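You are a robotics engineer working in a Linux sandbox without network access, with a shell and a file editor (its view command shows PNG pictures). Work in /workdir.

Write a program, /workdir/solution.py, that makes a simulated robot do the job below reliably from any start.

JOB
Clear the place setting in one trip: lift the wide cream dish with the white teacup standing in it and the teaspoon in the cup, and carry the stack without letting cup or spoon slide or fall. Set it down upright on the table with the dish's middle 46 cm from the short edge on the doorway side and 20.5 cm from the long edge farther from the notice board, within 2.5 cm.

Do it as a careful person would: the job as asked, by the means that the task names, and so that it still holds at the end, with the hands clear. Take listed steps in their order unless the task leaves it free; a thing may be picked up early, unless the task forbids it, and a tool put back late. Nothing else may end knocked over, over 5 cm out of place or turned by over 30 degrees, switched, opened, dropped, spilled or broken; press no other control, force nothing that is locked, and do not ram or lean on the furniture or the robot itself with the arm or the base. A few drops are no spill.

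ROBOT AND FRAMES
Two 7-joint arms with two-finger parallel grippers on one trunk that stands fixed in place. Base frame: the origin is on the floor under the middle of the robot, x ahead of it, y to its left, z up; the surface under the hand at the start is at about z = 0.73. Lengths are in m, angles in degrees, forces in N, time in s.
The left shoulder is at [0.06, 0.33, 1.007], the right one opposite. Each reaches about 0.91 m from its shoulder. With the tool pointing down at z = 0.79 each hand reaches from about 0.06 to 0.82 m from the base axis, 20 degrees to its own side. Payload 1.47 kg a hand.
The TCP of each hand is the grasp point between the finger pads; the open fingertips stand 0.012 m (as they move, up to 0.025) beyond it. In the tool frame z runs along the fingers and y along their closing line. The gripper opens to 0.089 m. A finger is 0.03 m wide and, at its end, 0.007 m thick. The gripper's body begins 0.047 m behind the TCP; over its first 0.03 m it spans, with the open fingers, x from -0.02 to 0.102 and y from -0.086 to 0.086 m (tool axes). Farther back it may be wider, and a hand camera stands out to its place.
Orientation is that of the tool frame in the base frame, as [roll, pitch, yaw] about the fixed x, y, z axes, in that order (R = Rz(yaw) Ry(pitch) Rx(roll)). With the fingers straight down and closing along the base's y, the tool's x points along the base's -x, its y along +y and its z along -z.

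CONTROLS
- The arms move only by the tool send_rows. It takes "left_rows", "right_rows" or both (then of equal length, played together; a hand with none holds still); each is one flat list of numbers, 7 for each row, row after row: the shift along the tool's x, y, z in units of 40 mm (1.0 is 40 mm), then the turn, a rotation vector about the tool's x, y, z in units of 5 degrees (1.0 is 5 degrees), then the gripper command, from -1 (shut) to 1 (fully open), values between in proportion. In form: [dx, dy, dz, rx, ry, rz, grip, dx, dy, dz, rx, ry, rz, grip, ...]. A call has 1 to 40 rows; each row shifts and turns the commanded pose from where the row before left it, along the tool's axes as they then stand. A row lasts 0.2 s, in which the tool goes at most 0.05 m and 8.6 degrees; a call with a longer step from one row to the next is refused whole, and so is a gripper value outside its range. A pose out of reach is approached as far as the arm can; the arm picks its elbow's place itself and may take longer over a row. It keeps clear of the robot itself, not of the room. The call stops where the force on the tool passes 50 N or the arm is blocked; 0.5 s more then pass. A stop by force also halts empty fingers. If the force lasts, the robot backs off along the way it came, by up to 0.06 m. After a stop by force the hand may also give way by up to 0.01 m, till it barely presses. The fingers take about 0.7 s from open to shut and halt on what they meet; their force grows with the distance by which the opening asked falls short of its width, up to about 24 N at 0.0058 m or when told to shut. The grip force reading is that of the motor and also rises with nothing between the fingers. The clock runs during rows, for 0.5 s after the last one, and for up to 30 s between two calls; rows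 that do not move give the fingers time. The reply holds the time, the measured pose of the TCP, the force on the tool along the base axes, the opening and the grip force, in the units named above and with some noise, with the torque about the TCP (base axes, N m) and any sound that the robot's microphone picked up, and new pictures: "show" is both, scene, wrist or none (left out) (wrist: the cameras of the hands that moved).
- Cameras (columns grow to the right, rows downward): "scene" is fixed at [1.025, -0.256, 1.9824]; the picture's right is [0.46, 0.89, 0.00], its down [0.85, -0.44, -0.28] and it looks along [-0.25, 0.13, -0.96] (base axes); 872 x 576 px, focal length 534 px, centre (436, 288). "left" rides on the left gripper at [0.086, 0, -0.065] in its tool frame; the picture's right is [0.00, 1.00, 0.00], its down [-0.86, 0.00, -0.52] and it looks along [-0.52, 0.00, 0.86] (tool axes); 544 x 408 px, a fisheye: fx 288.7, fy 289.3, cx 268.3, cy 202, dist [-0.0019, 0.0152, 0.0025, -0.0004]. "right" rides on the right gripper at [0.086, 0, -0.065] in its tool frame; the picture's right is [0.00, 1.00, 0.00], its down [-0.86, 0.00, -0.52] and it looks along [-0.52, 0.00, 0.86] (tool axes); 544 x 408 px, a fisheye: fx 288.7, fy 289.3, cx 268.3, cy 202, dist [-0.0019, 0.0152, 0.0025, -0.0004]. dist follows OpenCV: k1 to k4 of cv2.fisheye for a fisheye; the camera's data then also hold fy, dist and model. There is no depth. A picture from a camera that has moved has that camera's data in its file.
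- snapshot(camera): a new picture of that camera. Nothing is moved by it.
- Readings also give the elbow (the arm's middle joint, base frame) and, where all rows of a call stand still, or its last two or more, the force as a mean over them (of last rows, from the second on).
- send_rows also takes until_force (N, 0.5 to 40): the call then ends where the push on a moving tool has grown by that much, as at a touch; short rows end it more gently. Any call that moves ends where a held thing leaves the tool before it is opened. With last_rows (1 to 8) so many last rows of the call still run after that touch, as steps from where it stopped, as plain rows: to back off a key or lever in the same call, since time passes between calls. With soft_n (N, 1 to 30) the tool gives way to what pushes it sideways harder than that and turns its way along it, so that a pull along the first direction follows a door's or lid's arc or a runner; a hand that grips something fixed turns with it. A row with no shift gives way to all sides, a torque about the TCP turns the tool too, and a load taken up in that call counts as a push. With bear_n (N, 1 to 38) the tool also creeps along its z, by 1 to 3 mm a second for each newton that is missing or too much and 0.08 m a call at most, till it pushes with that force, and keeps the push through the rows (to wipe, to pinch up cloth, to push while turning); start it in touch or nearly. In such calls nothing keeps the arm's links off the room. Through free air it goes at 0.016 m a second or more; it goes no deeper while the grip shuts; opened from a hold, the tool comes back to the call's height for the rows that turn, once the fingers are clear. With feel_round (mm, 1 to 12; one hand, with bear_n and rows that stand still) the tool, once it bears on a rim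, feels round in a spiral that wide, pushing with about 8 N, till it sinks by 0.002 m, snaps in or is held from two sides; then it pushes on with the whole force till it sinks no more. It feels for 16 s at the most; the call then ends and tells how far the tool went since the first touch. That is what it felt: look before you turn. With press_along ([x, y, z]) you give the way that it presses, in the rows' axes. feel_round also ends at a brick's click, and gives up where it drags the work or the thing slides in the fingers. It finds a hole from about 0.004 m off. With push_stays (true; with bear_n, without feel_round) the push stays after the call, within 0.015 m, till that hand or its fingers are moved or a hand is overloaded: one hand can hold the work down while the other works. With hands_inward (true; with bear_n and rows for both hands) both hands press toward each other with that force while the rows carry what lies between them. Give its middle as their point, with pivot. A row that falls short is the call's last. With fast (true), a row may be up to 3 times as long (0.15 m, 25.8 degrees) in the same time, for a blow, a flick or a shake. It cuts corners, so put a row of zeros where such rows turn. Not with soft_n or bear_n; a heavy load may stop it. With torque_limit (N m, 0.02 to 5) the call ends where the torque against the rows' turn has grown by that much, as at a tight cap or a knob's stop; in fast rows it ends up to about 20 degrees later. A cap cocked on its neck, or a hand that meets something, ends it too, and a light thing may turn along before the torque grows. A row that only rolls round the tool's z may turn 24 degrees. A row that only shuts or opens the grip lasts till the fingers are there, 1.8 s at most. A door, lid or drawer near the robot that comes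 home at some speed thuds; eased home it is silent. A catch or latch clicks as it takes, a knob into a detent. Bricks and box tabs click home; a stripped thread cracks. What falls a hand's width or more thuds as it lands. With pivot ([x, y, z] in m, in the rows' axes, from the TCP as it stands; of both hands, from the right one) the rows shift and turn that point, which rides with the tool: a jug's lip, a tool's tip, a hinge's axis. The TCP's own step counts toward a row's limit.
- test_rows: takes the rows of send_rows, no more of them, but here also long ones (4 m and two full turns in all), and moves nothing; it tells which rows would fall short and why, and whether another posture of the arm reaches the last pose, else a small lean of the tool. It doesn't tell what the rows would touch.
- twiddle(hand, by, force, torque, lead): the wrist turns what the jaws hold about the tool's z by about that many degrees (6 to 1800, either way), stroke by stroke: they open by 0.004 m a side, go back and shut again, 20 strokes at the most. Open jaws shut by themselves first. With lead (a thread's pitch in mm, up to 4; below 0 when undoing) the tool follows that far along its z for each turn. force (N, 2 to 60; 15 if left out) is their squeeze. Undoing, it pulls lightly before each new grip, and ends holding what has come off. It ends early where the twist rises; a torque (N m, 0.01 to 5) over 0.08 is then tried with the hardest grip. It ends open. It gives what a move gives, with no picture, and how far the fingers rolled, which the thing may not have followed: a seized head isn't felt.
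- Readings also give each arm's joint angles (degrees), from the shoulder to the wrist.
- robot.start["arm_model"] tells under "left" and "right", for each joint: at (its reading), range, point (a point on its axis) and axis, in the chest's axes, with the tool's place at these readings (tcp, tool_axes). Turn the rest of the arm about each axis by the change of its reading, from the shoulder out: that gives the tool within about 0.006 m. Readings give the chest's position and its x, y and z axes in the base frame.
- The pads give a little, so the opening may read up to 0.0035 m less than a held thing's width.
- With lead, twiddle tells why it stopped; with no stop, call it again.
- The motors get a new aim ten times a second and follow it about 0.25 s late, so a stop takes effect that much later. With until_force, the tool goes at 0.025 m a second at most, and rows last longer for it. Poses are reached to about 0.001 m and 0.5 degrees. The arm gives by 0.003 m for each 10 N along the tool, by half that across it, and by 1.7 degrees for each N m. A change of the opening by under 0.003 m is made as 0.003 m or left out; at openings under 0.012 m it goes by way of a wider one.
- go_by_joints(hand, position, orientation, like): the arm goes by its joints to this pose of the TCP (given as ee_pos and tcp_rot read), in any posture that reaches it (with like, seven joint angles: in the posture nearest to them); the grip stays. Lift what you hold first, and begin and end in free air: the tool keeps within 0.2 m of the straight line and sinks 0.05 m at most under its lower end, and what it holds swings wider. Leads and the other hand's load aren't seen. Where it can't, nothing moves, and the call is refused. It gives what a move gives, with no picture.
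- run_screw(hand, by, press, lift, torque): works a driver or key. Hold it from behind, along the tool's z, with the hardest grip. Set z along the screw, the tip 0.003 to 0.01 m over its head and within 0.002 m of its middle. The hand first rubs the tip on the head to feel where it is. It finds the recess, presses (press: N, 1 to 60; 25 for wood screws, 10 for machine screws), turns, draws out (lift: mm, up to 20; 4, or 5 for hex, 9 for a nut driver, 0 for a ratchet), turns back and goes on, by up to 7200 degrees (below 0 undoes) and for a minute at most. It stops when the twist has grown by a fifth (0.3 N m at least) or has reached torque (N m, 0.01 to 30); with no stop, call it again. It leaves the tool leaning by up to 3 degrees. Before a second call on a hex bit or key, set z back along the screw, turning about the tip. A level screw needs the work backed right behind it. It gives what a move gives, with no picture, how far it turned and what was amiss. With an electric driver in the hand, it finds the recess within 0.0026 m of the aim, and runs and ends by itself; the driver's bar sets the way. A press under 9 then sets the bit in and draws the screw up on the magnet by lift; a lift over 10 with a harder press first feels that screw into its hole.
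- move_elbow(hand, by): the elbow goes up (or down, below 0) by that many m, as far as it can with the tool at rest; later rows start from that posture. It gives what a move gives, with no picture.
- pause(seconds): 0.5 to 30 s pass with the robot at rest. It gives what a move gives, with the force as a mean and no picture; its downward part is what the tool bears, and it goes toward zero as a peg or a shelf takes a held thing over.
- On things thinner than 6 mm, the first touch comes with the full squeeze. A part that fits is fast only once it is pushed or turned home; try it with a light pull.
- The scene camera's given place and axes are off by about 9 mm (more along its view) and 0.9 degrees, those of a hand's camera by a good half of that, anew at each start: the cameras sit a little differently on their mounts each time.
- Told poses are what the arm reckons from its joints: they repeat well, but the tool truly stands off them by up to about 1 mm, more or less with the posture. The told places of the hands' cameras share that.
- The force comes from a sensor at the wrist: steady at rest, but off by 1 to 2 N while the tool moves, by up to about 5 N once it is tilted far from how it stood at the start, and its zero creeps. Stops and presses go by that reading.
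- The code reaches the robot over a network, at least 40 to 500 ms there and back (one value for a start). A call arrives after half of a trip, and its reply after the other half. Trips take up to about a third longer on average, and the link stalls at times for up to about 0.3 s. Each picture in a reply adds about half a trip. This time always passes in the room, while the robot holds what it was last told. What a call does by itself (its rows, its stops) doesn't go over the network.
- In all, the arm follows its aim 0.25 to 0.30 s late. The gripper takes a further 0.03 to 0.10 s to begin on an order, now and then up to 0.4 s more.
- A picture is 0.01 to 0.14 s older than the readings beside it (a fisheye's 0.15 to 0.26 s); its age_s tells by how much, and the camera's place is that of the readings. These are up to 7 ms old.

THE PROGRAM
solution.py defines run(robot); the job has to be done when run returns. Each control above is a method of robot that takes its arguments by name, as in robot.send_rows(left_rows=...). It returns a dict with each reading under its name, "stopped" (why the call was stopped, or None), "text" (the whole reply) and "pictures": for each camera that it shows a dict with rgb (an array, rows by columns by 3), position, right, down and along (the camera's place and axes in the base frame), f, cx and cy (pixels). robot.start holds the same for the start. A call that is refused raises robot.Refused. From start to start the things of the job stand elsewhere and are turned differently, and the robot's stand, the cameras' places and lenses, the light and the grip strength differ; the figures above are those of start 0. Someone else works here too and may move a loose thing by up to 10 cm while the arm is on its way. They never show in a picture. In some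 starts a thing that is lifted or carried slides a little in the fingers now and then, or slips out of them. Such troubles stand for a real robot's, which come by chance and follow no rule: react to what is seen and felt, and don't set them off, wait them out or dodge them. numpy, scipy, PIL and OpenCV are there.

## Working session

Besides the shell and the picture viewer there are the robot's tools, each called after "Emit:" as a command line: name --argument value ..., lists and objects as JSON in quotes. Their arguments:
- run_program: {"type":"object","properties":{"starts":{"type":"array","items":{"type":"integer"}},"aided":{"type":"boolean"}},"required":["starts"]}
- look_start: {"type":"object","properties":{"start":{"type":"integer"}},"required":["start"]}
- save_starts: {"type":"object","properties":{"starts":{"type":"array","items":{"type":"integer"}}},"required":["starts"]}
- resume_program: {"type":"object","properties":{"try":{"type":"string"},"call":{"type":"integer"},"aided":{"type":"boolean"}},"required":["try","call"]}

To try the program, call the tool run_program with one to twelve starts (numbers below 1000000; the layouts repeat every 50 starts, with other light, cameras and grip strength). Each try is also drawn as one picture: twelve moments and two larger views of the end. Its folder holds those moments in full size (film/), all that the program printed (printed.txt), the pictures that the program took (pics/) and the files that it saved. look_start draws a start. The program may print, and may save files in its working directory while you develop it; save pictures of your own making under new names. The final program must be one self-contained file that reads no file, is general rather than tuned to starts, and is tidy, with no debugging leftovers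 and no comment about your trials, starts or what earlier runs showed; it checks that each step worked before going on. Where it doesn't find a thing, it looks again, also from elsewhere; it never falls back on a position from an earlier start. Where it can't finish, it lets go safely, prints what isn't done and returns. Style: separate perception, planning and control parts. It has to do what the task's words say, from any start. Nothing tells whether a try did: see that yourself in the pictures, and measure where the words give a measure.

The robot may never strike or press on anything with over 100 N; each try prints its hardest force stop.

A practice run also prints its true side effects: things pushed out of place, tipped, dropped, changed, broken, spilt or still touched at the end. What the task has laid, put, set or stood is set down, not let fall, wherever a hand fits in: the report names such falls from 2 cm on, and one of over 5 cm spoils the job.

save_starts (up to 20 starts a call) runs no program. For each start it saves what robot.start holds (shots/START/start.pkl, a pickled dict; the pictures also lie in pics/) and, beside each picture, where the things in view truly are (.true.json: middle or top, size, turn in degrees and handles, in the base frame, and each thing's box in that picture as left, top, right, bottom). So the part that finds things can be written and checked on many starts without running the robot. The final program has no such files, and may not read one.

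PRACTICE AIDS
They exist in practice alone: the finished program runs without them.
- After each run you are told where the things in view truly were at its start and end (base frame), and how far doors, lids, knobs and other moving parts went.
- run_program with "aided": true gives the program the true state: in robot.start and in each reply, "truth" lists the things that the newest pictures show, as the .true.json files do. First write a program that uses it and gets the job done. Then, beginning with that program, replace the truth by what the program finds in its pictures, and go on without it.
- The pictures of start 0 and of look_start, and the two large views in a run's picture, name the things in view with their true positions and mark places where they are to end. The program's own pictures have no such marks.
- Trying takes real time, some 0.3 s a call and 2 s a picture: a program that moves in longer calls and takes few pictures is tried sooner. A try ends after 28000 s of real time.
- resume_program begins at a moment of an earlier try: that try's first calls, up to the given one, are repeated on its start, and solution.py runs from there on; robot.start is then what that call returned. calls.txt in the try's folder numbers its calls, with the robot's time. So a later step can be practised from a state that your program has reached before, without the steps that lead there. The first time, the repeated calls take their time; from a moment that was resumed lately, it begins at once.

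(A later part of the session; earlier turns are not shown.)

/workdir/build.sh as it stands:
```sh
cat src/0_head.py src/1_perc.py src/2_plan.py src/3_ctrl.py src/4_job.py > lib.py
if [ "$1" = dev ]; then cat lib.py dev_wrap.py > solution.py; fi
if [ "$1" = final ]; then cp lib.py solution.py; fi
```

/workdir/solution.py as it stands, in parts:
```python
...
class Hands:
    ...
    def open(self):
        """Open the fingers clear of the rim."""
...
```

Emit:
run_program --starts '[20,21,22,23,24,25,26,27,28,29,30,31]' --aided false

```text
start 20: the program ran to its end; ended at 88 s after 37 calls; force stops 0; side effects: none; picture: runs/028_start20/film.png
truly, at the start (base frame, m): pasta bowl middle [0.65, 0.217, 0.752], turned -90.0 degrees; canteen table top top [0.755, -0.05, 0.73], turned -90.0 degrees; teaspoon middle [0.613, 0.217, 0.795], turned 0.0 degrees; teacup middle [0.65, 0.205, 0.767], turned -90.0 degrees; mug middle [0.6, -0.47, 0.777], turned 82.0 degrees
truly, at the end (base frame, m): pasta bowl middle [0.587, -0.189, 0.752], turned -105.0 degrees; canteen table top top [0.755, -0.05, 0.73], turned -90.0 degrees; teaspoon middle [0.551, -0.18, 0.794], turned -15.0 degrees; mug middle [0.6, -0.47, 0.777], turned 82.0 degrees; teacup middle [0.584, -0.201, 0.767], turned -105.0 degrees; tea towel middle [0.88, -0.249, 0.731], its own corners [[0.701, -0.436, 0.731], [1.001, -0.471, 0.731], [1.051, -0.071, 0.731], [0.752, -0.037, 0.731]], 100% lying open
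Done: the dish stands 0.1 cm from its place, with cup and spoon.

start 21: the program ran to its end; ended at 95 s after 37 calls; force stops 0; side effects: none; picture: runs/028_start21/film.png
truly, at the start (base frame, m): pasta bowl middle [0.6, 0.22, 0.752], turned -90.0 degrees; canteen table top top [0.705, -0.05, 0.73], turned -90.0 degrees; teaspoon middle [0.563, 0.22, 0.795], turned 0.0 degrees; teacup middle [0.6, 0.208, 0.767], turned -90.0 degrees
truly, at the end (base frame, m): pasta bowl middle [0.533, -0.19, 0.752], turned -106.0 degrees; canteen table top top [0.705, -0.05, 0.73], turned -90.0 degrees; teaspoon middle [0.504, -0.181, 0.791], turned -15.0 degrees; teacup middle [0.53, -0.202, 0.767], turned -106.0 degrees; mug middle [0.55, -0.47, 0.777], turned 82.0 degrees; tea towel middle [0.83, -0.249, 0.731], its own corners [[0.651, -0.436, 0.731], [0.951, -0.471, 0.731], [1.001, -0.071, 0.731], [0.702, -0.037, 0.731]], 100% lying open
Done: the dish stands 0.2 cm from its place, with cup and spoon.

start 22: the program ran to its end; ended at 86 s after 35 calls; force stops 0; side effects: none; picture: runs/028_start22/film.png
truly, at the start (base frame, m): pasta bowl middle [0.39, 0.23, 0.752], turned -90.0 degrees; canteen table top top [0.655, 0.05, 0.73], turned -90.0 degrees; teaspoon middle [0.353, 0.23, 0.795], turned 0.0 degrees; teacup middle [0.39, 0.218, 0.767], turned -90.0 degrees; mug middle [0.5, -0.37, 0.777], turned 82.0 degrees; mug middle [0.74, 0.512, 0.777], turned -90.0 degrees
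truly, at the end (base frame, m): pasta bowl middle [0.485, -0.088, 0.752], turned -82.0 degrees; canteen table top top [0.655, 0.05, 0.73], turned -90.0 degrees; teaspoon middle [0.448, -0.093, 0.794], turned 8.0 degrees; teacup middle [0.486, -0.1, 0.767], turned -82.0 degrees; mug middle [0.5, -0.37, 0.777], turned 82.0 degrees; tea towel middle [0.78, -0.149, 0.731], its own corners [[0.601, -0.336, 0.731], [0.901, -0.371, 0.731], [0.951, 0.029, 0.731], [0.652, 0.063, 0.731]], 100% lying open
Done: the dish stands 0.1 cm from its place, with cup and spoon.

start 23: the program ran to its end; ended at 107 s after 37 calls; force stops 0; side effects: none; picture: runs/028_start23/film.png
truly, at the start (base frame, m): pasta bowl middle [0.524, 0.13, 0.752], turned -90.0 degrees; canteen table top top [0.705, -0.05, 0.73], turned -90.0 degrees; teaspoon middle [0.486, 0.13, 0.795], turned 0.0 degrees; teacup middle [0.524, 0.118, 0.767], turned -90.0 degrees; mug middle [0.55, -0.47, 0.777], turned 82.0 degrees
truly, at the end (base frame, m): pasta bowl middle [0.535, -0.189, 0.752], turned -97.0 degrees; canteen table top top [0.705, -0.05, 0.73], turned -90.0 degrees; teaspoon middle [0.504, -0.185, 0.791], turned -7.0 degrees; teacup middle [0.534, -0.201, 0.767], turned -97.0 degrees; mug middle [0.55, -0.47, 0.777], turned 82.0 degrees; tea towel middle [0.83, -0.249, 0.731], its own corners [[0.651, -0.436, 0.731], [0.951, -0.471, 0.731], [1.001, -0.071, 0.731], [0.702, -0.037, 0.731]], 100% lying open
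Done: the dish stands 0.1 cm from its place, with cup and spoon.

start 24: the program ran to its end; ended at 93 s after 36 calls; force stops 0; side effects: none; picture: runs/028_start24/film.png
truly, at the start (base frame, m): pasta bowl middle [0.419, 0.18, 0.752], turned -90.0 degrees; canteen table top top [0.705, 0.0, 0.73], turned -90.0 degrees; teaspoon middle [0.381, 0.18, 0.795], turned 0.0 degrees; teacup middle [0.419, 0.168, 0.767], turned -90.0 degrees; mug middle [0.55, -0.42, 0.777], turned 82.0 degrees
truly, at the end (base frame, m): pasta bowl middle [0.537, -0.141, 0.752], turned -98.0 degrees; canteen table top top [0.705, 0.0, 0.73], turned -90.0 degrees; teaspoon middle [0.501, -0.136, 0.794], turned -7.0 degrees; teacup middle [0.536, -0.153, 0.767], turned -98.0 degrees; mug middle [0.55, -0.42, 0.777], turned 82.0 degrees; tea towel middle [0.83, -0.199, 0.731], its own corners [[0.651, -0.386, 0.731], [0.951, -0.421, 0.731], [1.001, -0.021, 0.731], [0.702, 0.013, 0.731]], 100% lying open
Done: the dish stands 0.3 cm from its place, with cup and spoon.

start 25: the program ran to its end; ended at 92 s after 37 calls; force stops 0; side effects: none; picture: runs/028_start25/film.png
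truly, at the start (base frame, m): pasta bowl middle [0.634, 0.18, 0.752], turned -90.0 degrees; canteen table top top [0.655, 0.0, 0.73], turned -90.0 degrees; mug middle [0.5, -0.42, 0.777], turned 82.0 degrees
truly, at the end (base frame, m): pasta bowl middle [0.484, -0.139, 0.752], turned -99.0 degrees; canteen table top top [0.655, 0.0, 0.73], turned -90.0 degrees; teaspoon middle [0.448, -0.133, 0.794], turned -8.0 degrees; teacup middle [0.482, -0.151, 0.767], turned -99.0 degrees; mug middle [0.5, -0.42, 0.777], turned 82.0 degrees; tea towel middle [0.78, -0.199, 0.731], its own corners [[0.601, -0.386, 0.731], [0.901, -0.421, 0.731], [0.951, -0.021, 0.731], [0.652, 0.013, 0.731]], 100% lying open
Done: the dish stands 0.2 cm from its place, with cup and spoon.

start 26: the program ran to its end; ended at 89 s after 37 calls; force stops 0; side effects: none; picture: runs/028_start26/film.png
truly, at the start (base frame, m): pasta bowl middle [0.47, 0.23, 0.752], turned -90.0 degrees; canteen table top top [0.655, 0.05, 0.73], turned -90.0 degrees; teaspoon middle [0.433, 0.23, 0.795], turned 0.0 degrees; teacup middle [0.47, 0.218, 0.767], turned -90.0 degrees; mug middle [0.5, -0.37, 0.777], turned 82.0 degrees; tea towel middle [0.78, -0.149, 0.731], its own corners [[0.601, -0.336, 0.731], [0.901, -0.371, 0.731], [0.951, 0.029, 0.731], [0.652, 0.063, 0.731]], 100% lying open
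truly, at the end (base frame, m): pasta bowl middle [0.486, -0.089, 0.752], turned -82.0 degrees; canteen table top top [0.655, 0.05, 0.73], turned -90.0 degrees; teaspoon middle [0.449, -0.094, 0.794], turned 8.0 degrees; teacup middle [0.487, -0.1, 0.767], turned -82.0 degrees; mug middle [0.5, -0.37, 0.777], turned 82.0 degrees; tea towel middle [0.78, -0.149, 0.731], its own corners [[0.601, -0.336, 0.731], [0.901, -0.371, 0.731], [0.951, 0.029, 0.731], [0.652, 0.063, 0.731]], 100% lying open
Done: the dish stands 0.1 cm from its place, with cup and spoon.

start 27: the program ran to its end; ended at 93 s after 36 calls; force stops 0; side effects: none; picture: runs/028_start27/film.png
truly, at the start (base frame, m): pasta bowl middle [0.417, 0.18, 0.752], turned -90.0 degrees; canteen table top top [0.705, 0.0, 0.73], turned -90.0 degrees; teaspoon middle [0.379, 0.18, 0.795], turned 0.0 degrees; teacup middle [0.417, 0.168, 0.767], turned -90.0 degrees; mug middle [0.55, -0.42, 0.777], turned 82.0 degrees
truly, at the end (base frame, m): pasta bowl middle [0.536, -0.14, 0.752], turned -98.0 degrees; canteen table top top [0.705, 0.0, 0.73], turned -90.0 degrees; teaspoon middle [0.5, -0.135, 0.794], turned -8.0 degrees; teacup middle [0.535, -0.152, 0.767], turned -98.0 degrees; mug middle [0.55, -0.42, 0.777], turned 82.0 degrees; tea towel middle [0.83, -0.199, 0.731], its own corners [[0.651, -0.386, 0.731], [0.951, -0.421, 0.731], [1.001, -0.021, 0.731], [0.702, 0.013, 0.731]], 100% lying open
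Done: the dish stands 0.1 cm from its place, with cup and spoon.

start 28: the program ran to its end; ended at 87 s after 37 calls; force stops 0; side effects: none; picture: runs/028_start28/film.png
truly, at the start (base frame, m): pasta bowl middle [0.55, 0.271, 0.752], turned -90.0 degrees; canteen table top top [0.655, 0.05, 0.73], turned -90.0 degrees; teaspoon middle [0.512, 0.271, 0.795], turned 0.0 degrees; teacup middle [0.55, 0.259, 0.767], turned -90.0 degrees; mug middle [0.5, -0.37, 0.777], turned 82.0 degrees
truly, at the end (base frame, m): pasta bowl middle [0.487, -0.089, 0.752], turned -75.0 degrees; canteen table top top [0.655, 0.05, 0.73], turned -90.0 degrees; teaspoon middle [0.451, -0.099, 0.794], turned 16.0 degrees; teacup middle [0.49, -0.1, 0.767], turned -75.0 degrees; mug middle [0.5, -0.37, 0.777], turned 82.0 degrees; tea towel middle [0.78, -0.149, 0.731], its own corners [[0.601, -0.336, 0.731], [0.901, -0.37, 0.731], [0.951, 0.029, 0.731], [0.652, 0.064, 0.731]], 100% lying open
Done: the dish stands 0.1 cm from its place, with cup and spoon.

start 29: the program ran to its end; ended at 91 s after 37 calls; force stops 0; side effects: none; picture: runs/028_start29/film.png
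truly, at the start (base frame, m): pasta bowl middle [0.446, 0.18, 0.752], turned -90.0 degrees; canteen table top top [0.705, 0.0, 0.73], turned -90.0 degrees; teaspoon middle [0.408, 0.18, 0.795], turned 0.0 degrees; teacup middle [0.446, 0.168, 0.767], turned -90.0 degrees; mug middle [0.55, -0.42, 0.777], turned 82.0 degrees; tea towel middle [0.83, -0.199, 0.731], its own corners [[0.651, -0.386, 0.731], [0.951, -0.421, 0.731], [1.001, -0.021, 0.731], [0.702, 0.013, 0.731]], 100% lying open
truly, at the end (base frame, m): pasta bowl middle [0.537, -0.139, 0.752], turned -98.0 degrees; canteen table top top [0.705, 0.0, 0.73], turned -90.0 degrees; teaspoon middle [0.5, -0.133, 0.794], turned -8.0 degrees; teacup middle [0.535, -0.151, 0.767], turned -98.0 degrees; mug middle [0.55, -0.42, 0.777], turned 82.0 degrees; tea towel middle [0.83, -0.199, 0.731], its own corners [[0.651, -0.386, 0.731], [0.951, -0.421, 0.731], [1.001, -0.021, 0.731], [0.702, 0.013, 0.731]], 100% lying open
Done: the dish stands 0.1 cm from its place, with cup and spoon.

start 30: the program ran to its end; ended at 94 s after 37 calls; force stops 0; side effects: none; picture: runs/028_start30/film.png
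truly, at the start (base frame, m): pasta bowl middle [0.603, 0.13, 0.752], turned -90.0 degrees; canteen table top top [0.655, -0.05, 0.73], turned -90.0 degrees; teaspoon middle [0.565, 0.13, 0.795], turned 0.0 degrees; teacup middle [0.603, 0.118, 0.767], turned -90.0 degrees; mug middle [0.5, -0.47, 0.777], turned 82.0 degrees
truly, at the end (base frame, m): pasta bowl middle [0.488, -0.191, 0.752], turned -105.0 degrees; canteen table top top [0.655, -0.05, 0.73], turned -90.0 degrees; teaspoon middle [0.458, -0.182, 0.791], turned -15.0 degrees; teacup middle [0.484, -0.202, 0.767], turned -105.0 degrees; mug middle [0.5, -0.47, 0.777], turned 82.0 degrees; tea towel middle [0.78, -0.249, 0.731], its own corners [[0.601, -0.436, 0.731], [0.901, -0.471, 0.731], [0.951, -0.071, 0.731], [0.652, -0.037, 0.731]], 100% lying open
Done: the dish stands 0.2 cm from its place, with cup and spoon.

start 31: the program ran to its end; ended at 99 s after 37 calls; force stops 0; side effects: none; picture: runs/028_start31/film.png
truly, at the start (base frame, m): pasta bowl middle [0.743, 0.13, 0.752], turned -90.0 degrees; canteen table top top [0.755, -0.05, 0.73], turned -90.0 degrees; mug middle [0.6, -0.47, 0.777], turned 82.0 degrees; tea towel middle [0.88, -0.249, 0.731], its own corners [[0.701, -0.436, 0.731], [1.001, -0.471, 0.731], [1.051, -0.071, 0.731], [0.752, -0.037, 0.731]], 100% lying open; teaspoon middle [0.705, 0.13, 0.795], turned 0.0 degrees; teacup middle [0.743, 0.118, 0.767], turned -90.0 degrees
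truly, at the end (base frame, m): pasta bowl middle [0.586, -0.187, 0.752], turned -113.0 degrees; canteen table top top [0.755, -0.05, 0.73], turned -90.0 degrees; teaspoon middle [0.552, -0.172, 0.794], turned -23.0 degrees; teacup middle [0.581, -0.198, 0.767], turned -113.0 degrees; mug middle [0.6, -0.47, 0.777], turned 82.0 degrees; tea towel middle [0.88, -0.249, 0.731], its own corners [[0.701, -0.436, 0.731], [1.001, -0.471, 0.731], [1.051, -0.071, 0.731], [0.752, -0.037, 0.731]], 100% lying open
Done: the dish stands 0.2 cm from its place, with cup and spoon.
```

View /workdir/runs/028_start23/film.png

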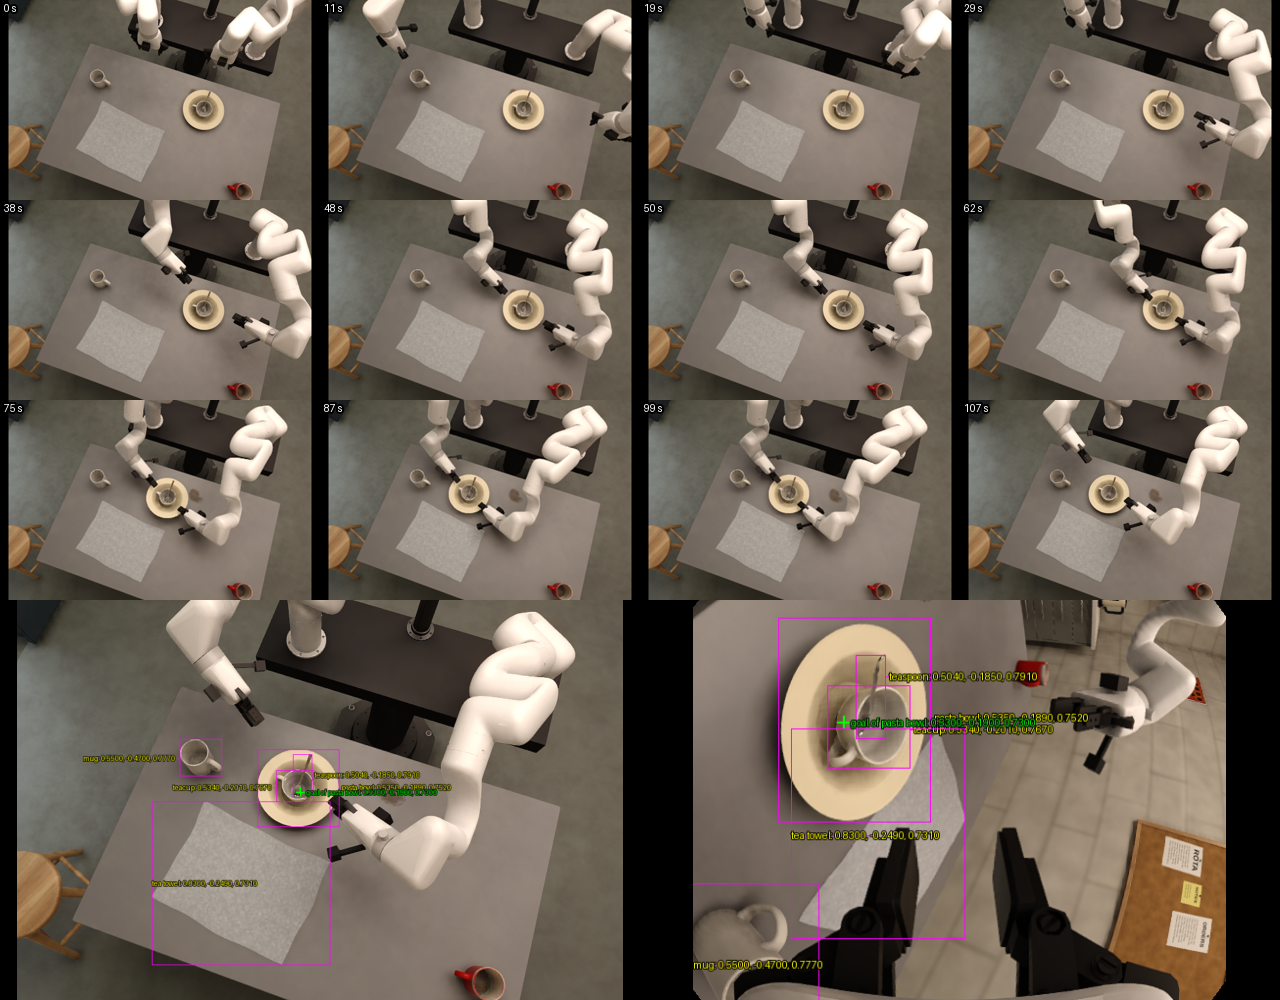

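View /workdir/runs/028_start22/film.png

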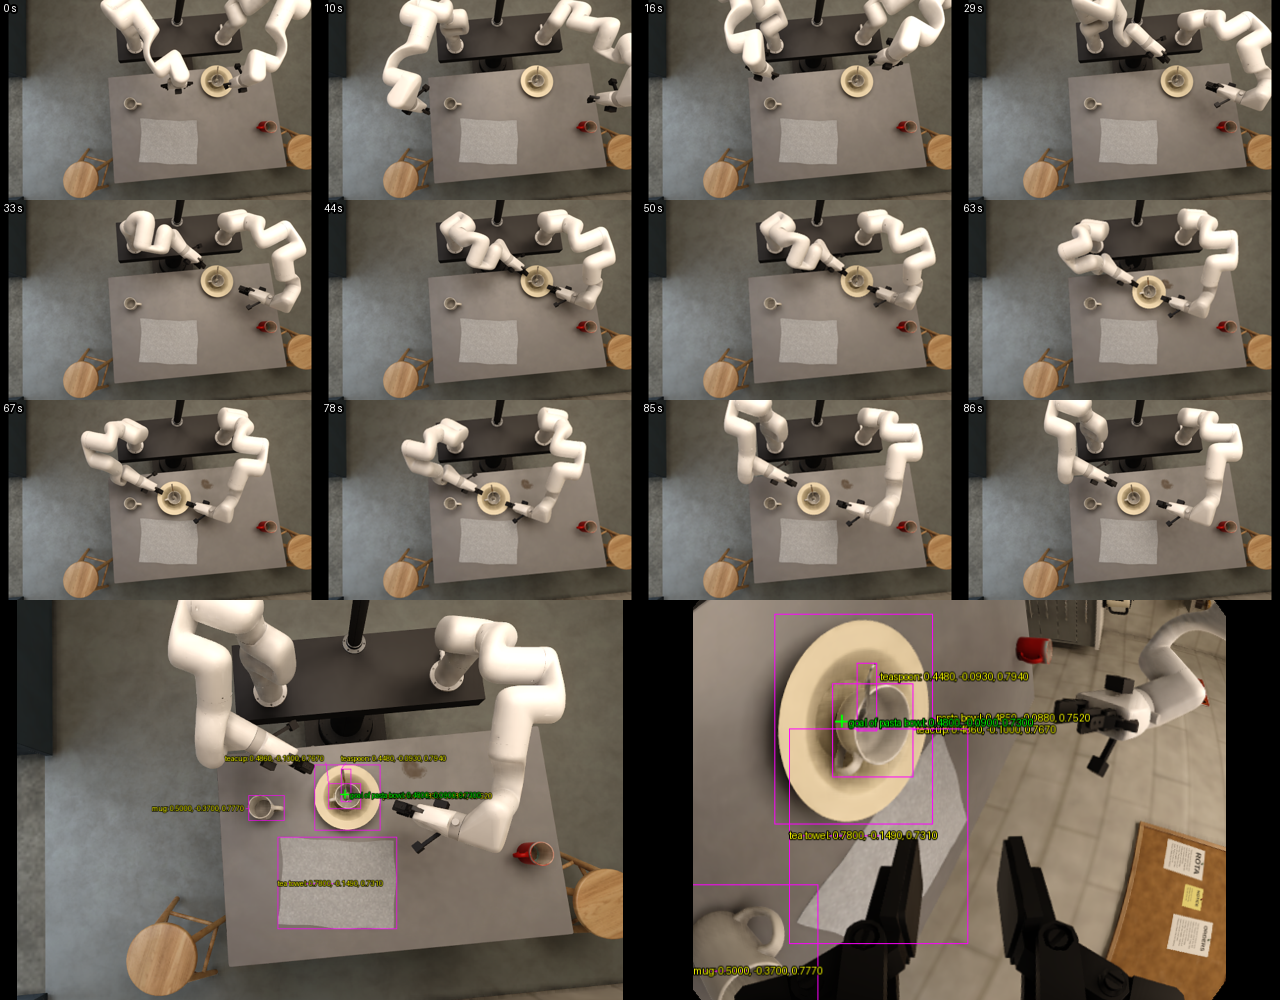

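```bash
cd /workdir && cut -c1-200 runs/028_start23/calls.txt; ls runs/028_start23 runs/028_start23/pics | head -60
```

```text
1 1.4 s go_by_joints
2 2.9 s go_by_joints
3 4.3 s send_rows
4 8.6 s go_by_joints
5 11.4 s go_by_joints
6 13.6 s send_rows
7 16.8 s go_by_joints
8 19.1 s go_by_joints
9 20.4 s send_rows
10 29.1 s go_by_joints
11 35.8 s go_by_joints
12 36.2 s test_rows
13 38.0 s send_rows
14 41.7 s send_rows
15 43.1 s send_rows
16 48.4 s send_rows
17 49.7 s send_rows
18 54.4 s send_rows
19 55.7 s send_rows
20 61.6 s send_rows
21 64.0 s send_rows
22 67.8 s send_rows
23 71.6 s send_rows
24 75.3 s send_rows
25 79.1 s send_rows
26 80.5 s send_rows
27 83.4 s send_rows
28 86.7 s send_rows
29 88.5 s send_rows
30 90.3 s send_rows
31 92.1 s send_rows
32 94.8 s send_rows
33 96.8 s send_rows
34 99.4 s send_rows
35 101.7 s send_rows
36 104.5 s send_rows
37 105.9 s send_rows
runs/028_start23:
calls.txt
film
film.png
pics
printed.txt
solution.py

runs/028_start23/pics:
000_left.json
000_left.png
000_right.json
000_right.png
000_scene.json
000_scene.png
003_left.json
003_left.png
003_right.json
003_right.png
003_scene.json
003_scene.png
007_left.json
007_left.png
007_right.json
007_right.png
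007_scene.json
007_scene.png
011_left.json
011_left.png
011_right.json
011_right.png
011_scene.json
011_scene.png
017_left.json
017_left.png
017_right.json
017_right.png
017_scene.json
017_scene.png
019_left.json
019_left.png
019_right.json
019_right.png
019_scene.json
019_scene.png
022_left.json
022_left.png
022_right.json
022_right.png
022_scene.json
022_scene.png
024_left.json
024_left.png
024_right.json
024_right.png
024_scene.json
024_scene.png
034_left.json
034_left.png
034_right.json
```

```bash
cd /workdir && cp solution.py final_028.py && sh build.sh dev && cmp final_028.py lib.py && echo same
```

```text
same
```

Emit:
run_program --starts '[21,23,30]' --aided true

```text
start 21: the program ran to its end; ended at 93 s after 36 calls; force stops 0; side effects: none; picture: runs/029_start21/film.png
truly, at the start (base frame, m): pasta bowl middle [0.6, 0.22, 0.752], turned -90.0 degrees; canteen table top top [0.705, -0.05, 0.73], turned -90.0 degrees; teaspoon middle [0.563, 0.22, 0.795], turned 0.0 degrees; teacup middle [0.6, 0.208, 0.767], turned -90.0 degrees
truly, at the end (base frame, m): pasta bowl middle [0.533, -0.19, 0.752], turned -108.0 degrees; canteen table top top [0.705, -0.05, 0.73], turned -90.0 degrees; teaspoon middle [0.504, -0.181, 0.791], turned -17.0 degrees; teacup middle [0.53, -0.201, 0.767], turned -108.0 degrees; mug middle [0.55, -0.47, 0.777], turned 82.0 degrees; tea towel middle [0.83, -0.249, 0.731], its own corners [[0.651, -0.436, 0.731], [0.951, -0.471, 0.731], [1.001, -0.071, 0.731], [0.702, -0.037, 0.731]], 100% lying open
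Done: the dish stands 0.2 cm from its place, with cup and spoon.

start 23: the program ran to its end; ended at 106 s after 37 calls; force stops 0; side effects: none; picture: runs/029_start23/film.png
truly, at the start (base frame, m): pasta bowl middle [0.524, 0.13, 0.752], turned -90.0 degrees; canteen table top top [0.705, -0.05, 0.73], turned -90.0 degrees; teaspoon middle [0.486, 0.13, 0.795], turned 0.0 degrees; teacup middle [0.524, 0.118, 0.767], turned -90.0 degrees; mug middle [0.55, -0.47, 0.777], turned 82.0 degrees
truly, at the end (base frame, m): pasta bowl middle [0.537, -0.189, 0.752], turned -97.0 degrees; canteen table top top [0.705, -0.05, 0.73], turned -90.0 degrees; teaspoon middle [0.5, -0.184, 0.794], turned -7.0 degrees; teacup middle [0.535, -0.201, 0.767], turned -97.0 degrees; mug middle [0.55, -0.47, 0.777], turned 82.0 degrees; tea towel middle [0.83, -0.249, 0.731], its own corners [[0.651, -0.436, 0.731], [0.951, -0.471, 0.731], [1.001, -0.071, 0.731], [0.702, -0.037, 0.731]], 100% lying open
Done: the dish stands 0.1 cm from its place, with cup and spoon.

start 30: the program ran to its end; ended at 91 s after 35 calls; force stops 0; side effects: none; picture: runs/029_start30/film.png
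truly, at the start (base frame, m): pasta bowl middle [0.603, 0.13, 0.752], turned -90.0 degrees; canteen table top top [0.655, -0.05, 0.73], turned -90.0 degrees; teaspoon middle [0.565, 0.13, 0.795], turned 0.0 degrees; teacup middle [0.603, 0.118, 0.767], turned -90.0 degrees; mug middle [0.5, -0.47, 0.777], turned 82.0 degrees
truly, at the end (base frame, m): pasta bowl middle [0.49, -0.187, 0.752], turned -106.0 degrees; canteen table top top [0.655, -0.05, 0.73], turned -90.0 degrees; teaspoon middle [0.46, -0.178, 0.791], turned -16.0 degrees; teacup middle [0.486, -0.198, 0.767], turned -106.0 degrees; mug middle [0.5, -0.47, 0.777], turned 82.0 degrees; tea towel middle [0.78, -0.249, 0.731], its own corners [[0.601, -0.436, 0.731], [0.901, -0.471, 0.731], [0.951, -0.071, 0.731], [0.652, -0.037, 0.731]], 100% lying open
Done: the dish stands 0.5 cm from its place, with cup and spoon.
```

```bash
cd /workdir && cp final_028.py solution.py && cat > m2.py <<'E'
import glob,re,sys,numpy as np
for d in sorted(sum([glob.glob('runs/%s*'%a) for a in sys.argv[1:]],[])):
    print(d)
    on=False
    for l in open(d+'/trace.txt'):
        if 'pinch/shut' in l: on=True
        if not on: continue
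        H=[(np.array(eval(a)),np.array(eval(b)),float(c)) for a,b,c in re.findall(r'\| [lr] (\[.*?\]) F(\[.*?\]) w(-?[\d.]+)',l)]
        T={n:(np.array(eval(a)),b) for n,a,b in re.findall(r'\| (ta |spo) (\[.*?\]) (\S+)',l)}
        s=''
        if len(T)==2:
            r=T['spo'][0]-T['ta '][0]
            s='dish z %.3f tilt %s spoon r %.0f z %.0f tilt %s'%(T['ta '][0][2],T['ta '][1],1e3*np.hypot(*r[:2]),1e3*r[2],T['spo'][1])
        print('  %-22s'%l.split()[0], 'w',H[0][2],H[1][2],'F',H[0][1],H[1][1],s)
E
python3 m2.py 029
```

```text
runs/029_start21
  pinch/shut             w 9.2 10.8 F [2.2 0.5 3.6] [-0.6 -0.4  0.4] 
  pinch/glide            w 9.2 10.8 F [3.7 6.6 3. ] [-5.5 -8.3  3.7] 
  carry/bear             w 8.9 11.2 F [ 4.1  5.4 -1.9] [-3.4 -5.4 -5.8] 
  carry/bear             w 6.7 10.8 F [4.5 8.3 1.1] [-3.8 -8.2 -4.3] 
  carry/bear             w 6.7 10.8 F [3.3 8.  1.3] [-2.8 -7.9 -5.4] 
  carry/bear             w 6.7 10.3 F [3.8 7.9 1.3] [-3.3 -7.8 -5.3] 
  carry/bear             w 7.2 10.0 F [4.4 7.6 1.5] [-3.8 -7.3 -4.7] 
  carry/look/look        w 7.2 10.0 F [4.3 7.6 1.5] [-3.9 -7.4 -4.8] 
  carry/bear             w 7.2 10.0 F [4.3 7.1 1.3] [-3.7 -6.9 -4.6] 
  let_go/set_down/glide  w 7.2 10.0 F [4.5 7.1 1.4] [-3.9 -7.2 -4.5] 
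  let_go/set_down/glide  w 7.2 10.0 F [4.5 7.1 1.6] [-3.6 -7.3 -3.3] 
  let_go/relax/glide     w 7.2 9.6 F [-1.5  1.   1.2] [ 1.4 -0.4 -3.5] 
  let_go/set_down/glide  w 6.7 9.6 F [-2.5  0.5  3. ] [ 0.6 -0.4 -0.9] 
  let_go/open            w 33.6 33.1 F [0.7 0.3 1.4] [-0.5 -0.2 -1.9] 
  let_go/move/glide      w 33.6 33.1 F [1.1 0.2 1.1] [-0.3 -0.1 -1.9] 
  let_go/move/glide      w 33.6 33.1 F [1.  0.4 1. ] [-0.3 -0.1 -2.1] 
  inspect/look/look      w 33.6 33.1 F [0.9 0.4 1.2] [-0.5 -0.1 -1.9] 
runs/029_start23
  pinch/shut             w 10.6 9.5 F [-0.7  0.5  1.5] [-1.9 -2.2  0.1] 
  pinch/glide            w 10.6 9.5 F [2.4 6.  1.3] [-4.6 -9.3  0.3] 
  carry/bear             w 10.6 9.9 F [ 2.9  6.5 -3.1] [-4.8 -8.5 -2.5] 
  carry/bear             w 10.3 8.0 F [ 3.4  8.5 -2.1] [ -6.  -10.4  -3.4] 
  carry/bear             w 10.3 8.0 F [ 3.5  8.2 -1.9] [-5.7 -9.9 -3.4] 
  carry/bear             w 10.6 7.6 F [ 4.2  7.7 -1.1] [-6.2 -9.5 -3.8] 
  carry/look/look        w 10.6 7.6 F [ 4.3  7.7 -1.4] [-6.3 -9.9 -3.6] 
  carry/bear             w 10.6 7.6 F [ 3.6  7.9 -1.1] [ -6.2 -10.4  -3.7] 
  let_go/set_down/glide  w 10.6 7.6 F [ 4.1  6.5 -1.5] [-6.5 -8.8 -3.8] 
  let_go/set_down/glide  w 10.6 7.6 F [ 4.   6.9 -1.3] [-6.3 -9.  -3.3] 
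  let_go/set_down/glide  w 10.6 7.6 F [ 4.1  7.3 -0.2] [-6.7 -9.3 -1.6] 
  let_go/set_down/glide  w 10.6 7.6 F [4.  8.  2.3] [-8.2 -9.2  3.3] 
  let_go/relax/glide     w 10.3 7.2 F [-1.2 -0.8 -1.2] [-1.9 -1.3 -1.6] 
  let_go/set_down/glide  w 10.3 7.2 F [-2.3  0.4  2.9] [-3.  -0.7  4.8] 
  let_go/open            w 33.1 32.7 F [-1.8 -2.2  1.8] [-0.5 -0.3  0.1] 
  let_go/move/glide      w 33.1 32.7 F [-1.6 -2.4  1.8] [-0.7  0.2  0. ] 
  let_go/move/glide      w 33.1 32.7 F [-1.5 -2.2  1.7] [-0.6  0.  -0.5] 
  inspect/look/look      w 33.1 32.7 F [-1.7 -2.5  1.7] [-0.9 -0.2 -0.2] 
runs/029_start30
  pinch/shut             w 10.9 10.1 F [0.9 1.6 2.3] [-1.2  0.2  0.1] 
  pinch/glide            w 10.9 10.1 F [3.8 7.1 1.2] [-5.7 -8.8  0.8] 
  carry/bear             w 10.9 10.1 F [ 4.1  7.5 -3.8] [-4.8 -7.  -3.3] 
  carry/bear             w 10.5 10.5 F [ 2.9  7.3 -2.6] [-3.1 -6.8 -3.8] 
  carry/bear             w 10.5 10.1 F [ 3.2  7.1 -2.7] [-3.1 -6.4 -4.4] 
  carry/bear             w 10.5 10.5 F [ 4.1  7.5 -2.8] [-4.6 -7.3 -3.3] 
  carry/look/look        w 10.5 10.5 F [ 4.   7.9 -3. ] [-4.4 -7.2 -3.6] 
  carry/bear             w 10.5 10.5 F [ 4.5  8.4 -3.1] [-4.7 -7.  -3.6] 
  let_go/set_down/glide  w 10.5 9.1 F [ 6.   9.9 -2.7] [-6.3 -9.3 -4.3] 
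  let_go/set_down/glide  w 10.5 9.1 F [ 5.9  9.7 -2.7] [-6.5 -8.7 -4. ] 
  let_go/set_down/glide  w 10.5 9.1 F [ 5.   9.7 -0.7] [-6.3 -8.3  0.5] 
  let_go/relax/glide     w 10.1 8.8 F [ 0.9  2.5 -1. ] [-2.6 -2.5  1.3] 
  let_go/open            w 32.5 32.9 F [-0.2  0.7  0.1] [-0.4 -0.1 -0.3] 
  let_go/move/glide      w 32.5 32.9 F [-0.1  0.5  0.1] [-0.7  0.2 -0.2] 
  let_go/move/glide      w 32.5 32.9 F [0.4 0.7 0.2] [-0.5  0.3 -0.4] 
  inspect/look/look      w 32.5 32.9 F [0.5 0.6 0.3] [-0.5  0.2 -0.3] 
```

```bash
cd /workdir && sed -i 's/(ta |spo) (\\\[/(ta |spo) +(\\[/' m2.py && grep -n "spo" m2.py | head -2; sed -n 22p runs/029_start21/trace.txt; python3 m2.py 029 | sed 's/F \[.*\] dish/dish/'
```

```text
9:        T={n:(np.array(eval(a)),b) for n,a,b in re.findall(r'\| (ta |spo) +(\[.*?\]) (\S+)',l)}
12:            r=T['spo'][0]-T['ta '][0]
carry/bear                     t63.5 | l [0.616, 0.2295, 0.8165] F[4.5, 8.3, 1.1] w6.7 | r [0.5512, 0.0102, 0.8139] F[-3.8, -8.2, -4.3] w10.8 | ta  [0.584, 0.116, 0.787] 0| spo [0.553, 0.117, 0.825] 43 
runs/029_start21
  pinch/shut             w 9.2 10.8 F [2.2 0.5 3.6] [-0.6 -0.4  0.4] 
  pinch/glide            w 9.2 10.8 F [3.7 6.6 3. ] [-5.5 -8.3  3.7] 
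  carry/bear             w 8.9 11.2 F [ 4.1  5.4 -1.9] [-3.4 -5.4 -5.8] 
  carry/bear             w 6.7 10.8 F [4.5 8.3 1.1] [-3.8 -8.2 -4.3] 
  carry/bear             w 6.7 10.8 F [3.3 8.  1.3] [-2.8 -7.9 -5.4] 
  carry/bear             w 6.7 10.3 F [3.8 7.9 1.3] [-3.3 -7.8 -5.3] 
  carry/bear             w 7.2 10.0 F [4.4 7.6 1.5] [-3.8 -7.3 -4.7] 
  carry/look/look        w 7.2 10.0 F [4.3 7.6 1.5] [-3.9 -7.4 -4.8] 
  carry/bear             w 7.2 10.0 F [4.3 7.1 1.3] [-3.7 -6.9 -4.6] 
  let_go/set_down/glide  w 7.2 10.0 F [4.5 7.1 1.4] [-3.9 -7.2 -4.5] 
  let_go/set_down/glide  w 7.2 10.0 F [4.5 7.1 1.6] [-3.6 -7.3 -3.3] 
  let_go/relax/glide     w 7.2 9.6 F [-1.5  1.   1.2] [ 1.4 -0.4 -3.5] 
  let_go/set_down/glide  w 6.7 9.6 F [-2.5  0.5  3. ] [ 0.6 -0.4 -0.9] 
  let_go/open            w 33.6 33.1 F [0.7 0.3 1.4] [-0.5 -0.2 -1.9] 
  let_go/move/glide      w 33.6 33.1 F [1.1 0.2 1.1] [-0.3 -0.1 -1.9] 
  let_go/move/glide      w 33.6 33.1 F [1.  0.4 1. ] [-0.3 -0.1 -2.1] 
  inspect/look/look      w 33.6 33.1 F [0.9 0.4 1.2] [-0.5 -0.1 -1.9] 
runs/029_start23
  pinch/shut             w 10.6 9.5 F [-0.7  0.5  1.5] [-1.9 -2.2  0.1] 
  pinch/glide            w 10.6 9.5 F [2.4 6.  1.3] [-4.6 -9.3  0.3] 
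  carry/bear             w 10.6 9.9 F [ 2.9  6.5 -3.1] [-4.8 -8.5 -2.5] 
  carry/bear             w 10.3 8.0 F [ 3.4  8.5 -2.1] [ -6.  -10.4  -3.4] 
  carry/bear             w 10.3 8.0 F [ 3.5  8.2 -1.9] [-5.7 -9.9 -3.4] 
  carry/bear             w 10.6 7.6 F [ 4.2  7.7 -1.1] [-6.2 -9.5 -3.8] 
  carry/look/look        w 10.6 7.6 F [ 4.3  7.7 -1.4] [-6.3 -9.9 -3.6] 
  carry/bear             w 10.6 7.6 F [ 3.6  7.9 -1.1] [ -6.2 -10.4  -3.7] 
  let_go/set_down/glide  w 10.6 7.6 F [ 4.1  6.5 -1.5] [-6.5 -8.8 -3.8] 
  let_go/set_down/glide  w 10.6 7.6 F [ 4.   6.9 -1.3] [-6.3 -9.  -3.3] 
  let_go/set_down/glide  w 10.6 7.6 F [ 4.1  7.3 -0.2] [-6.7 -9.3 -1.6] 
  let_go/set_down/glide  w 10.6 7.6 F [4.  8.  2.3] [-8.2 -9.2  3.3] 
  let_go/relax/glide     w 10.3 7.2 F [-1.2 -0.8 -1.2] [-1.9 -1.3 -1.6] 
  let_go/set_down/glide  w 10.3 7.2 F [-2.3  0.4  2.9] [-3.  -0.7  4.8] 
  let_go/open            w 33.1 32.7 F [-1.8 -2.2  1.8] [-0.5 -0.3  0.1] 
  let_go/move/glide      w 33.1 32.7 F [-1.6 -2.4  1.8] [-0.7  0.2  0. ] 
  let_go/move/glide      w 33.1 32.7 F [-1.5 -2.2  1.7] [-0.6  0.  -0.5] 
  inspect/look/look      w 33.1 32.7 F [-1.7 -2.5  1.7] [-0.9 -0.2 -0.2] 
runs/029_start30
  pinch/shut             w 10.9 10.1 F [0.9 1.6 2.3] [-1.2  0.2  0.1] 
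  pinch/glide            w 10.9 10.1 F [3.8 7.1 1.2] [-5.7 -8.8  0.8] 
  carry/bear             w 10.9 10.1 F [ 4.1  7.5 -3.8] [-4.8 -7.  -3.3] 
  carry/bear             w 10.5 10.5 F [ 2.9  7.3 -2.6] [-3.1 -6.8 -3.8] 
  carry/bear             w 10.5 10.1 F [ 3.2  7.1 -2.7] [-3.1 -6.4 -4.4] 
  carry/bear             w 10.5 10.5 F [ 4.1  7.5 -2.8] [-4.6 -7.3 -3.3] 
  carry/look/look        w 10.5 10.5 F [ 4.   7.9 -3. ] [-4.4 -7.2 -3.6] 
  carry/bear             w 10.5 10.5 F [ 4.5  8.4 -3.1] [-4.7 -7.  -3.6] 
  let_go/set_down/glide  w 10.5 9.1 F [ 6.   9.9 -2.7] [-6.3 -9.3 -4.3] 
  let_go/set_down/glide  w 10.5 9.1 F [ 5.9  9.7 -2.7] [-6.5 -8.7 -4. ] 
  let_go/set_down/glide  w 10.5 9.1 F [ 5.   9.7 -0.7] [-6.3 -8.3  0.5] 
  let_go/relax/glide     w 10.1 8.8 F [ 0.9  2.5 -1. ] [-2.6 -2.5  1.3] 
  let_go/open            w 32.5 32.9 F [-0.2  0.7  0.1] [-0.4 -0.1 -0.3] 
  let_go/move/glide      w 32.5 32.9 F [-0.1  0.5  0.1] [-0.7  0.2 -0.2] 
  let_go/move/glide      w 32.5 32.9 F [0.4 0.7 0.2] [-0.5  0.3 -0.4] 
  inspect/look/look      w 32.5 32.9 F [0.5 0.6 0.3] [-0.5  0.2 -0.3] 
```

```bash
cd /workdir && sed -i 's/(\\S+)'"'"',l)}/(-?[\\d.]+)'"'"',l)}/' m2.py && python3 m2.py 029 | sed 's/F \[.*\] dish/dish/' | grep -v -E "move/glide|look/look"
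```

```text
runs/029_start21
  pinch/shut             w 9.2 10.8 dish z 0.752 tilt 0 spoon r 37 z 42 tilt 48
  pinch/glide            w 9.2 10.8 dish z 0.752 tilt 0 spoon r 38 z 42 tilt 48
  carry/bear             w 8.9 11.2 dish z 0.787 tilt 1 spoon r 38 z 42 tilt 48
  carry/bear             w 6.7 10.8 dish z 0.787 tilt 0 spoon r 31 z 38 tilt 43
  carry/bear             w 6.7 10.8 dish z 0.788 tilt 0 spoon r 30 z 38 tilt 44
  carry/bear             w 6.7 10.3 dish z 0.788 tilt 1 spoon r 31 z 39 tilt 44
  carry/bear             w 7.2 10.0 dish z 0.788 tilt 1 spoon r 30 z 38 tilt 44
  carry/bear             w 7.2 10.0 dish z 0.788 tilt 1 spoon r 30 z 39 tilt 44
  let_go/set_down/glide  w 7.2 10.0 dish z 0.754 tilt 1 spoon r 30 z 39 tilt 44
  let_go/set_down/glide  w 7.2 10.0 dish z 0.754 tilt 1 spoon r 30 z 38 tilt 44
  let_go/relax/glide     w 7.2 9.6 dish z 0.754 tilt 1 spoon r 31 z 38 tilt 44
  let_go/set_down/glide  w 6.7 9.6 dish z 0.753 tilt 1 spoon r 31 z 39 tilt 44
  let_go/open            w 33.6 33.1 dish z 0.752 tilt 0 spoon r 30 z 39 tilt 43
runs/029_start23
  pinch/shut             w 10.6 9.5 dish z 0.753 tilt 1 spoon r 37 z 42 tilt 48
  pinch/glide            w 10.6 9.5 dish z 0.753 tilt 0 spoon r 38 z 42 tilt 48
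  carry/bear             w 10.6 9.9 dish z 0.791 tilt 0 spoon r 38 z 42 tilt 48
  carry/bear             w 10.3 8.0 dish z 0.790 tilt 1 spoon r 38 z 42 tilt 47
  carry/bear             w 10.3 8.0 dish z 0.790 tilt 1 spoon r 37 z 41 tilt 47
  carry/bear             w 10.6 7.6 dish z 0.790 tilt 1 spoon r 37 z 42 tilt 47
  carry/bear             w 10.6 7.6 dish z 0.790 tilt 1 spoon r 38 z 41 tilt 47
  let_go/set_down/glide  w 10.6 7.6 dish z 0.756 tilt 0 spoon r 37 z 41 tilt 47
  let_go/set_down/glide  w 10.6 7.6 dish z 0.754 tilt 0 spoon r 37 z 41 tilt 47
  let_go/set_down/glide  w 10.6 7.6 dish z 0.753 tilt 0 spoon r 36 z 41 tilt 47
  let_go/set_down/glide  w 10.6 7.6 dish z 0.753 tilt 0 spoon r 37 z 41 tilt 47
  let_go/relax/glide     w 10.3 7.2 dish z 0.753 tilt 0 spoon r 36 z 41 tilt 47
  let_go/set_down/glide  w 10.3 7.2 dish z 0.753 tilt 0 spoon r 37 z 41 tilt 47
  let_go/open            w 33.1 32.7 dish z 0.752 tilt 0 spoon r 37 z 42 tilt 47
runs/029_start30
  pinch/shut             w 10.9 10.1 dish z 0.753 tilt 0 spoon r 37 z 42 tilt 48
  pinch/glide            w 10.9 10.1 dish z 0.753 tilt 0 spoon r 38 z 42 tilt 48
  carry/bear             w 10.9 10.1 dish z 0.790 tilt 1 spoon r 37 z 42 tilt 48
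  carry/bear             w 10.5 10.5 dish z 0.790 tilt 0 spoon r 37 z 42 tilt 48
  carry/bear             w 10.5 10.1 dish z 0.790 tilt 0 spoon r 37 z 42 tilt 48
  carry/bear             w 10.5 10.5 dish z 0.789 tilt 0 spoon r 31 z 39 tilt 44
  carry/bear             w 10.5 10.5 dish z 0.790 tilt 0 spoon r 31 z 38 tilt 44
  let_go/set_down/glide  w 10.5 9.1 dish z 0.756 tilt 0 spoon r 30 z 38 tilt 43
  let_go/set_down/glide  w 10.5 9.1 dish z 0.753 tilt 0 spoon r 31 z 38 tilt 43
  let_go/set_down/glide  w 10.5 9.1 dish z 0.753 tilt 0 spoon r 31 z 38 tilt 43
  let_go/relax/glide     w 10.1 8.8 dish z 0.753 tilt 0 spoon r 31 z 38 tilt 43
  let_go/open            w 32.5 32.9 dish z 0.752 tilt 0 spoon r 31 z 39 tilt 43
```

```bash
cd /workdir && sh build.sh final && cmp solution.py runs/028_start20/solution.py && echo identical
```

```text
identical
```

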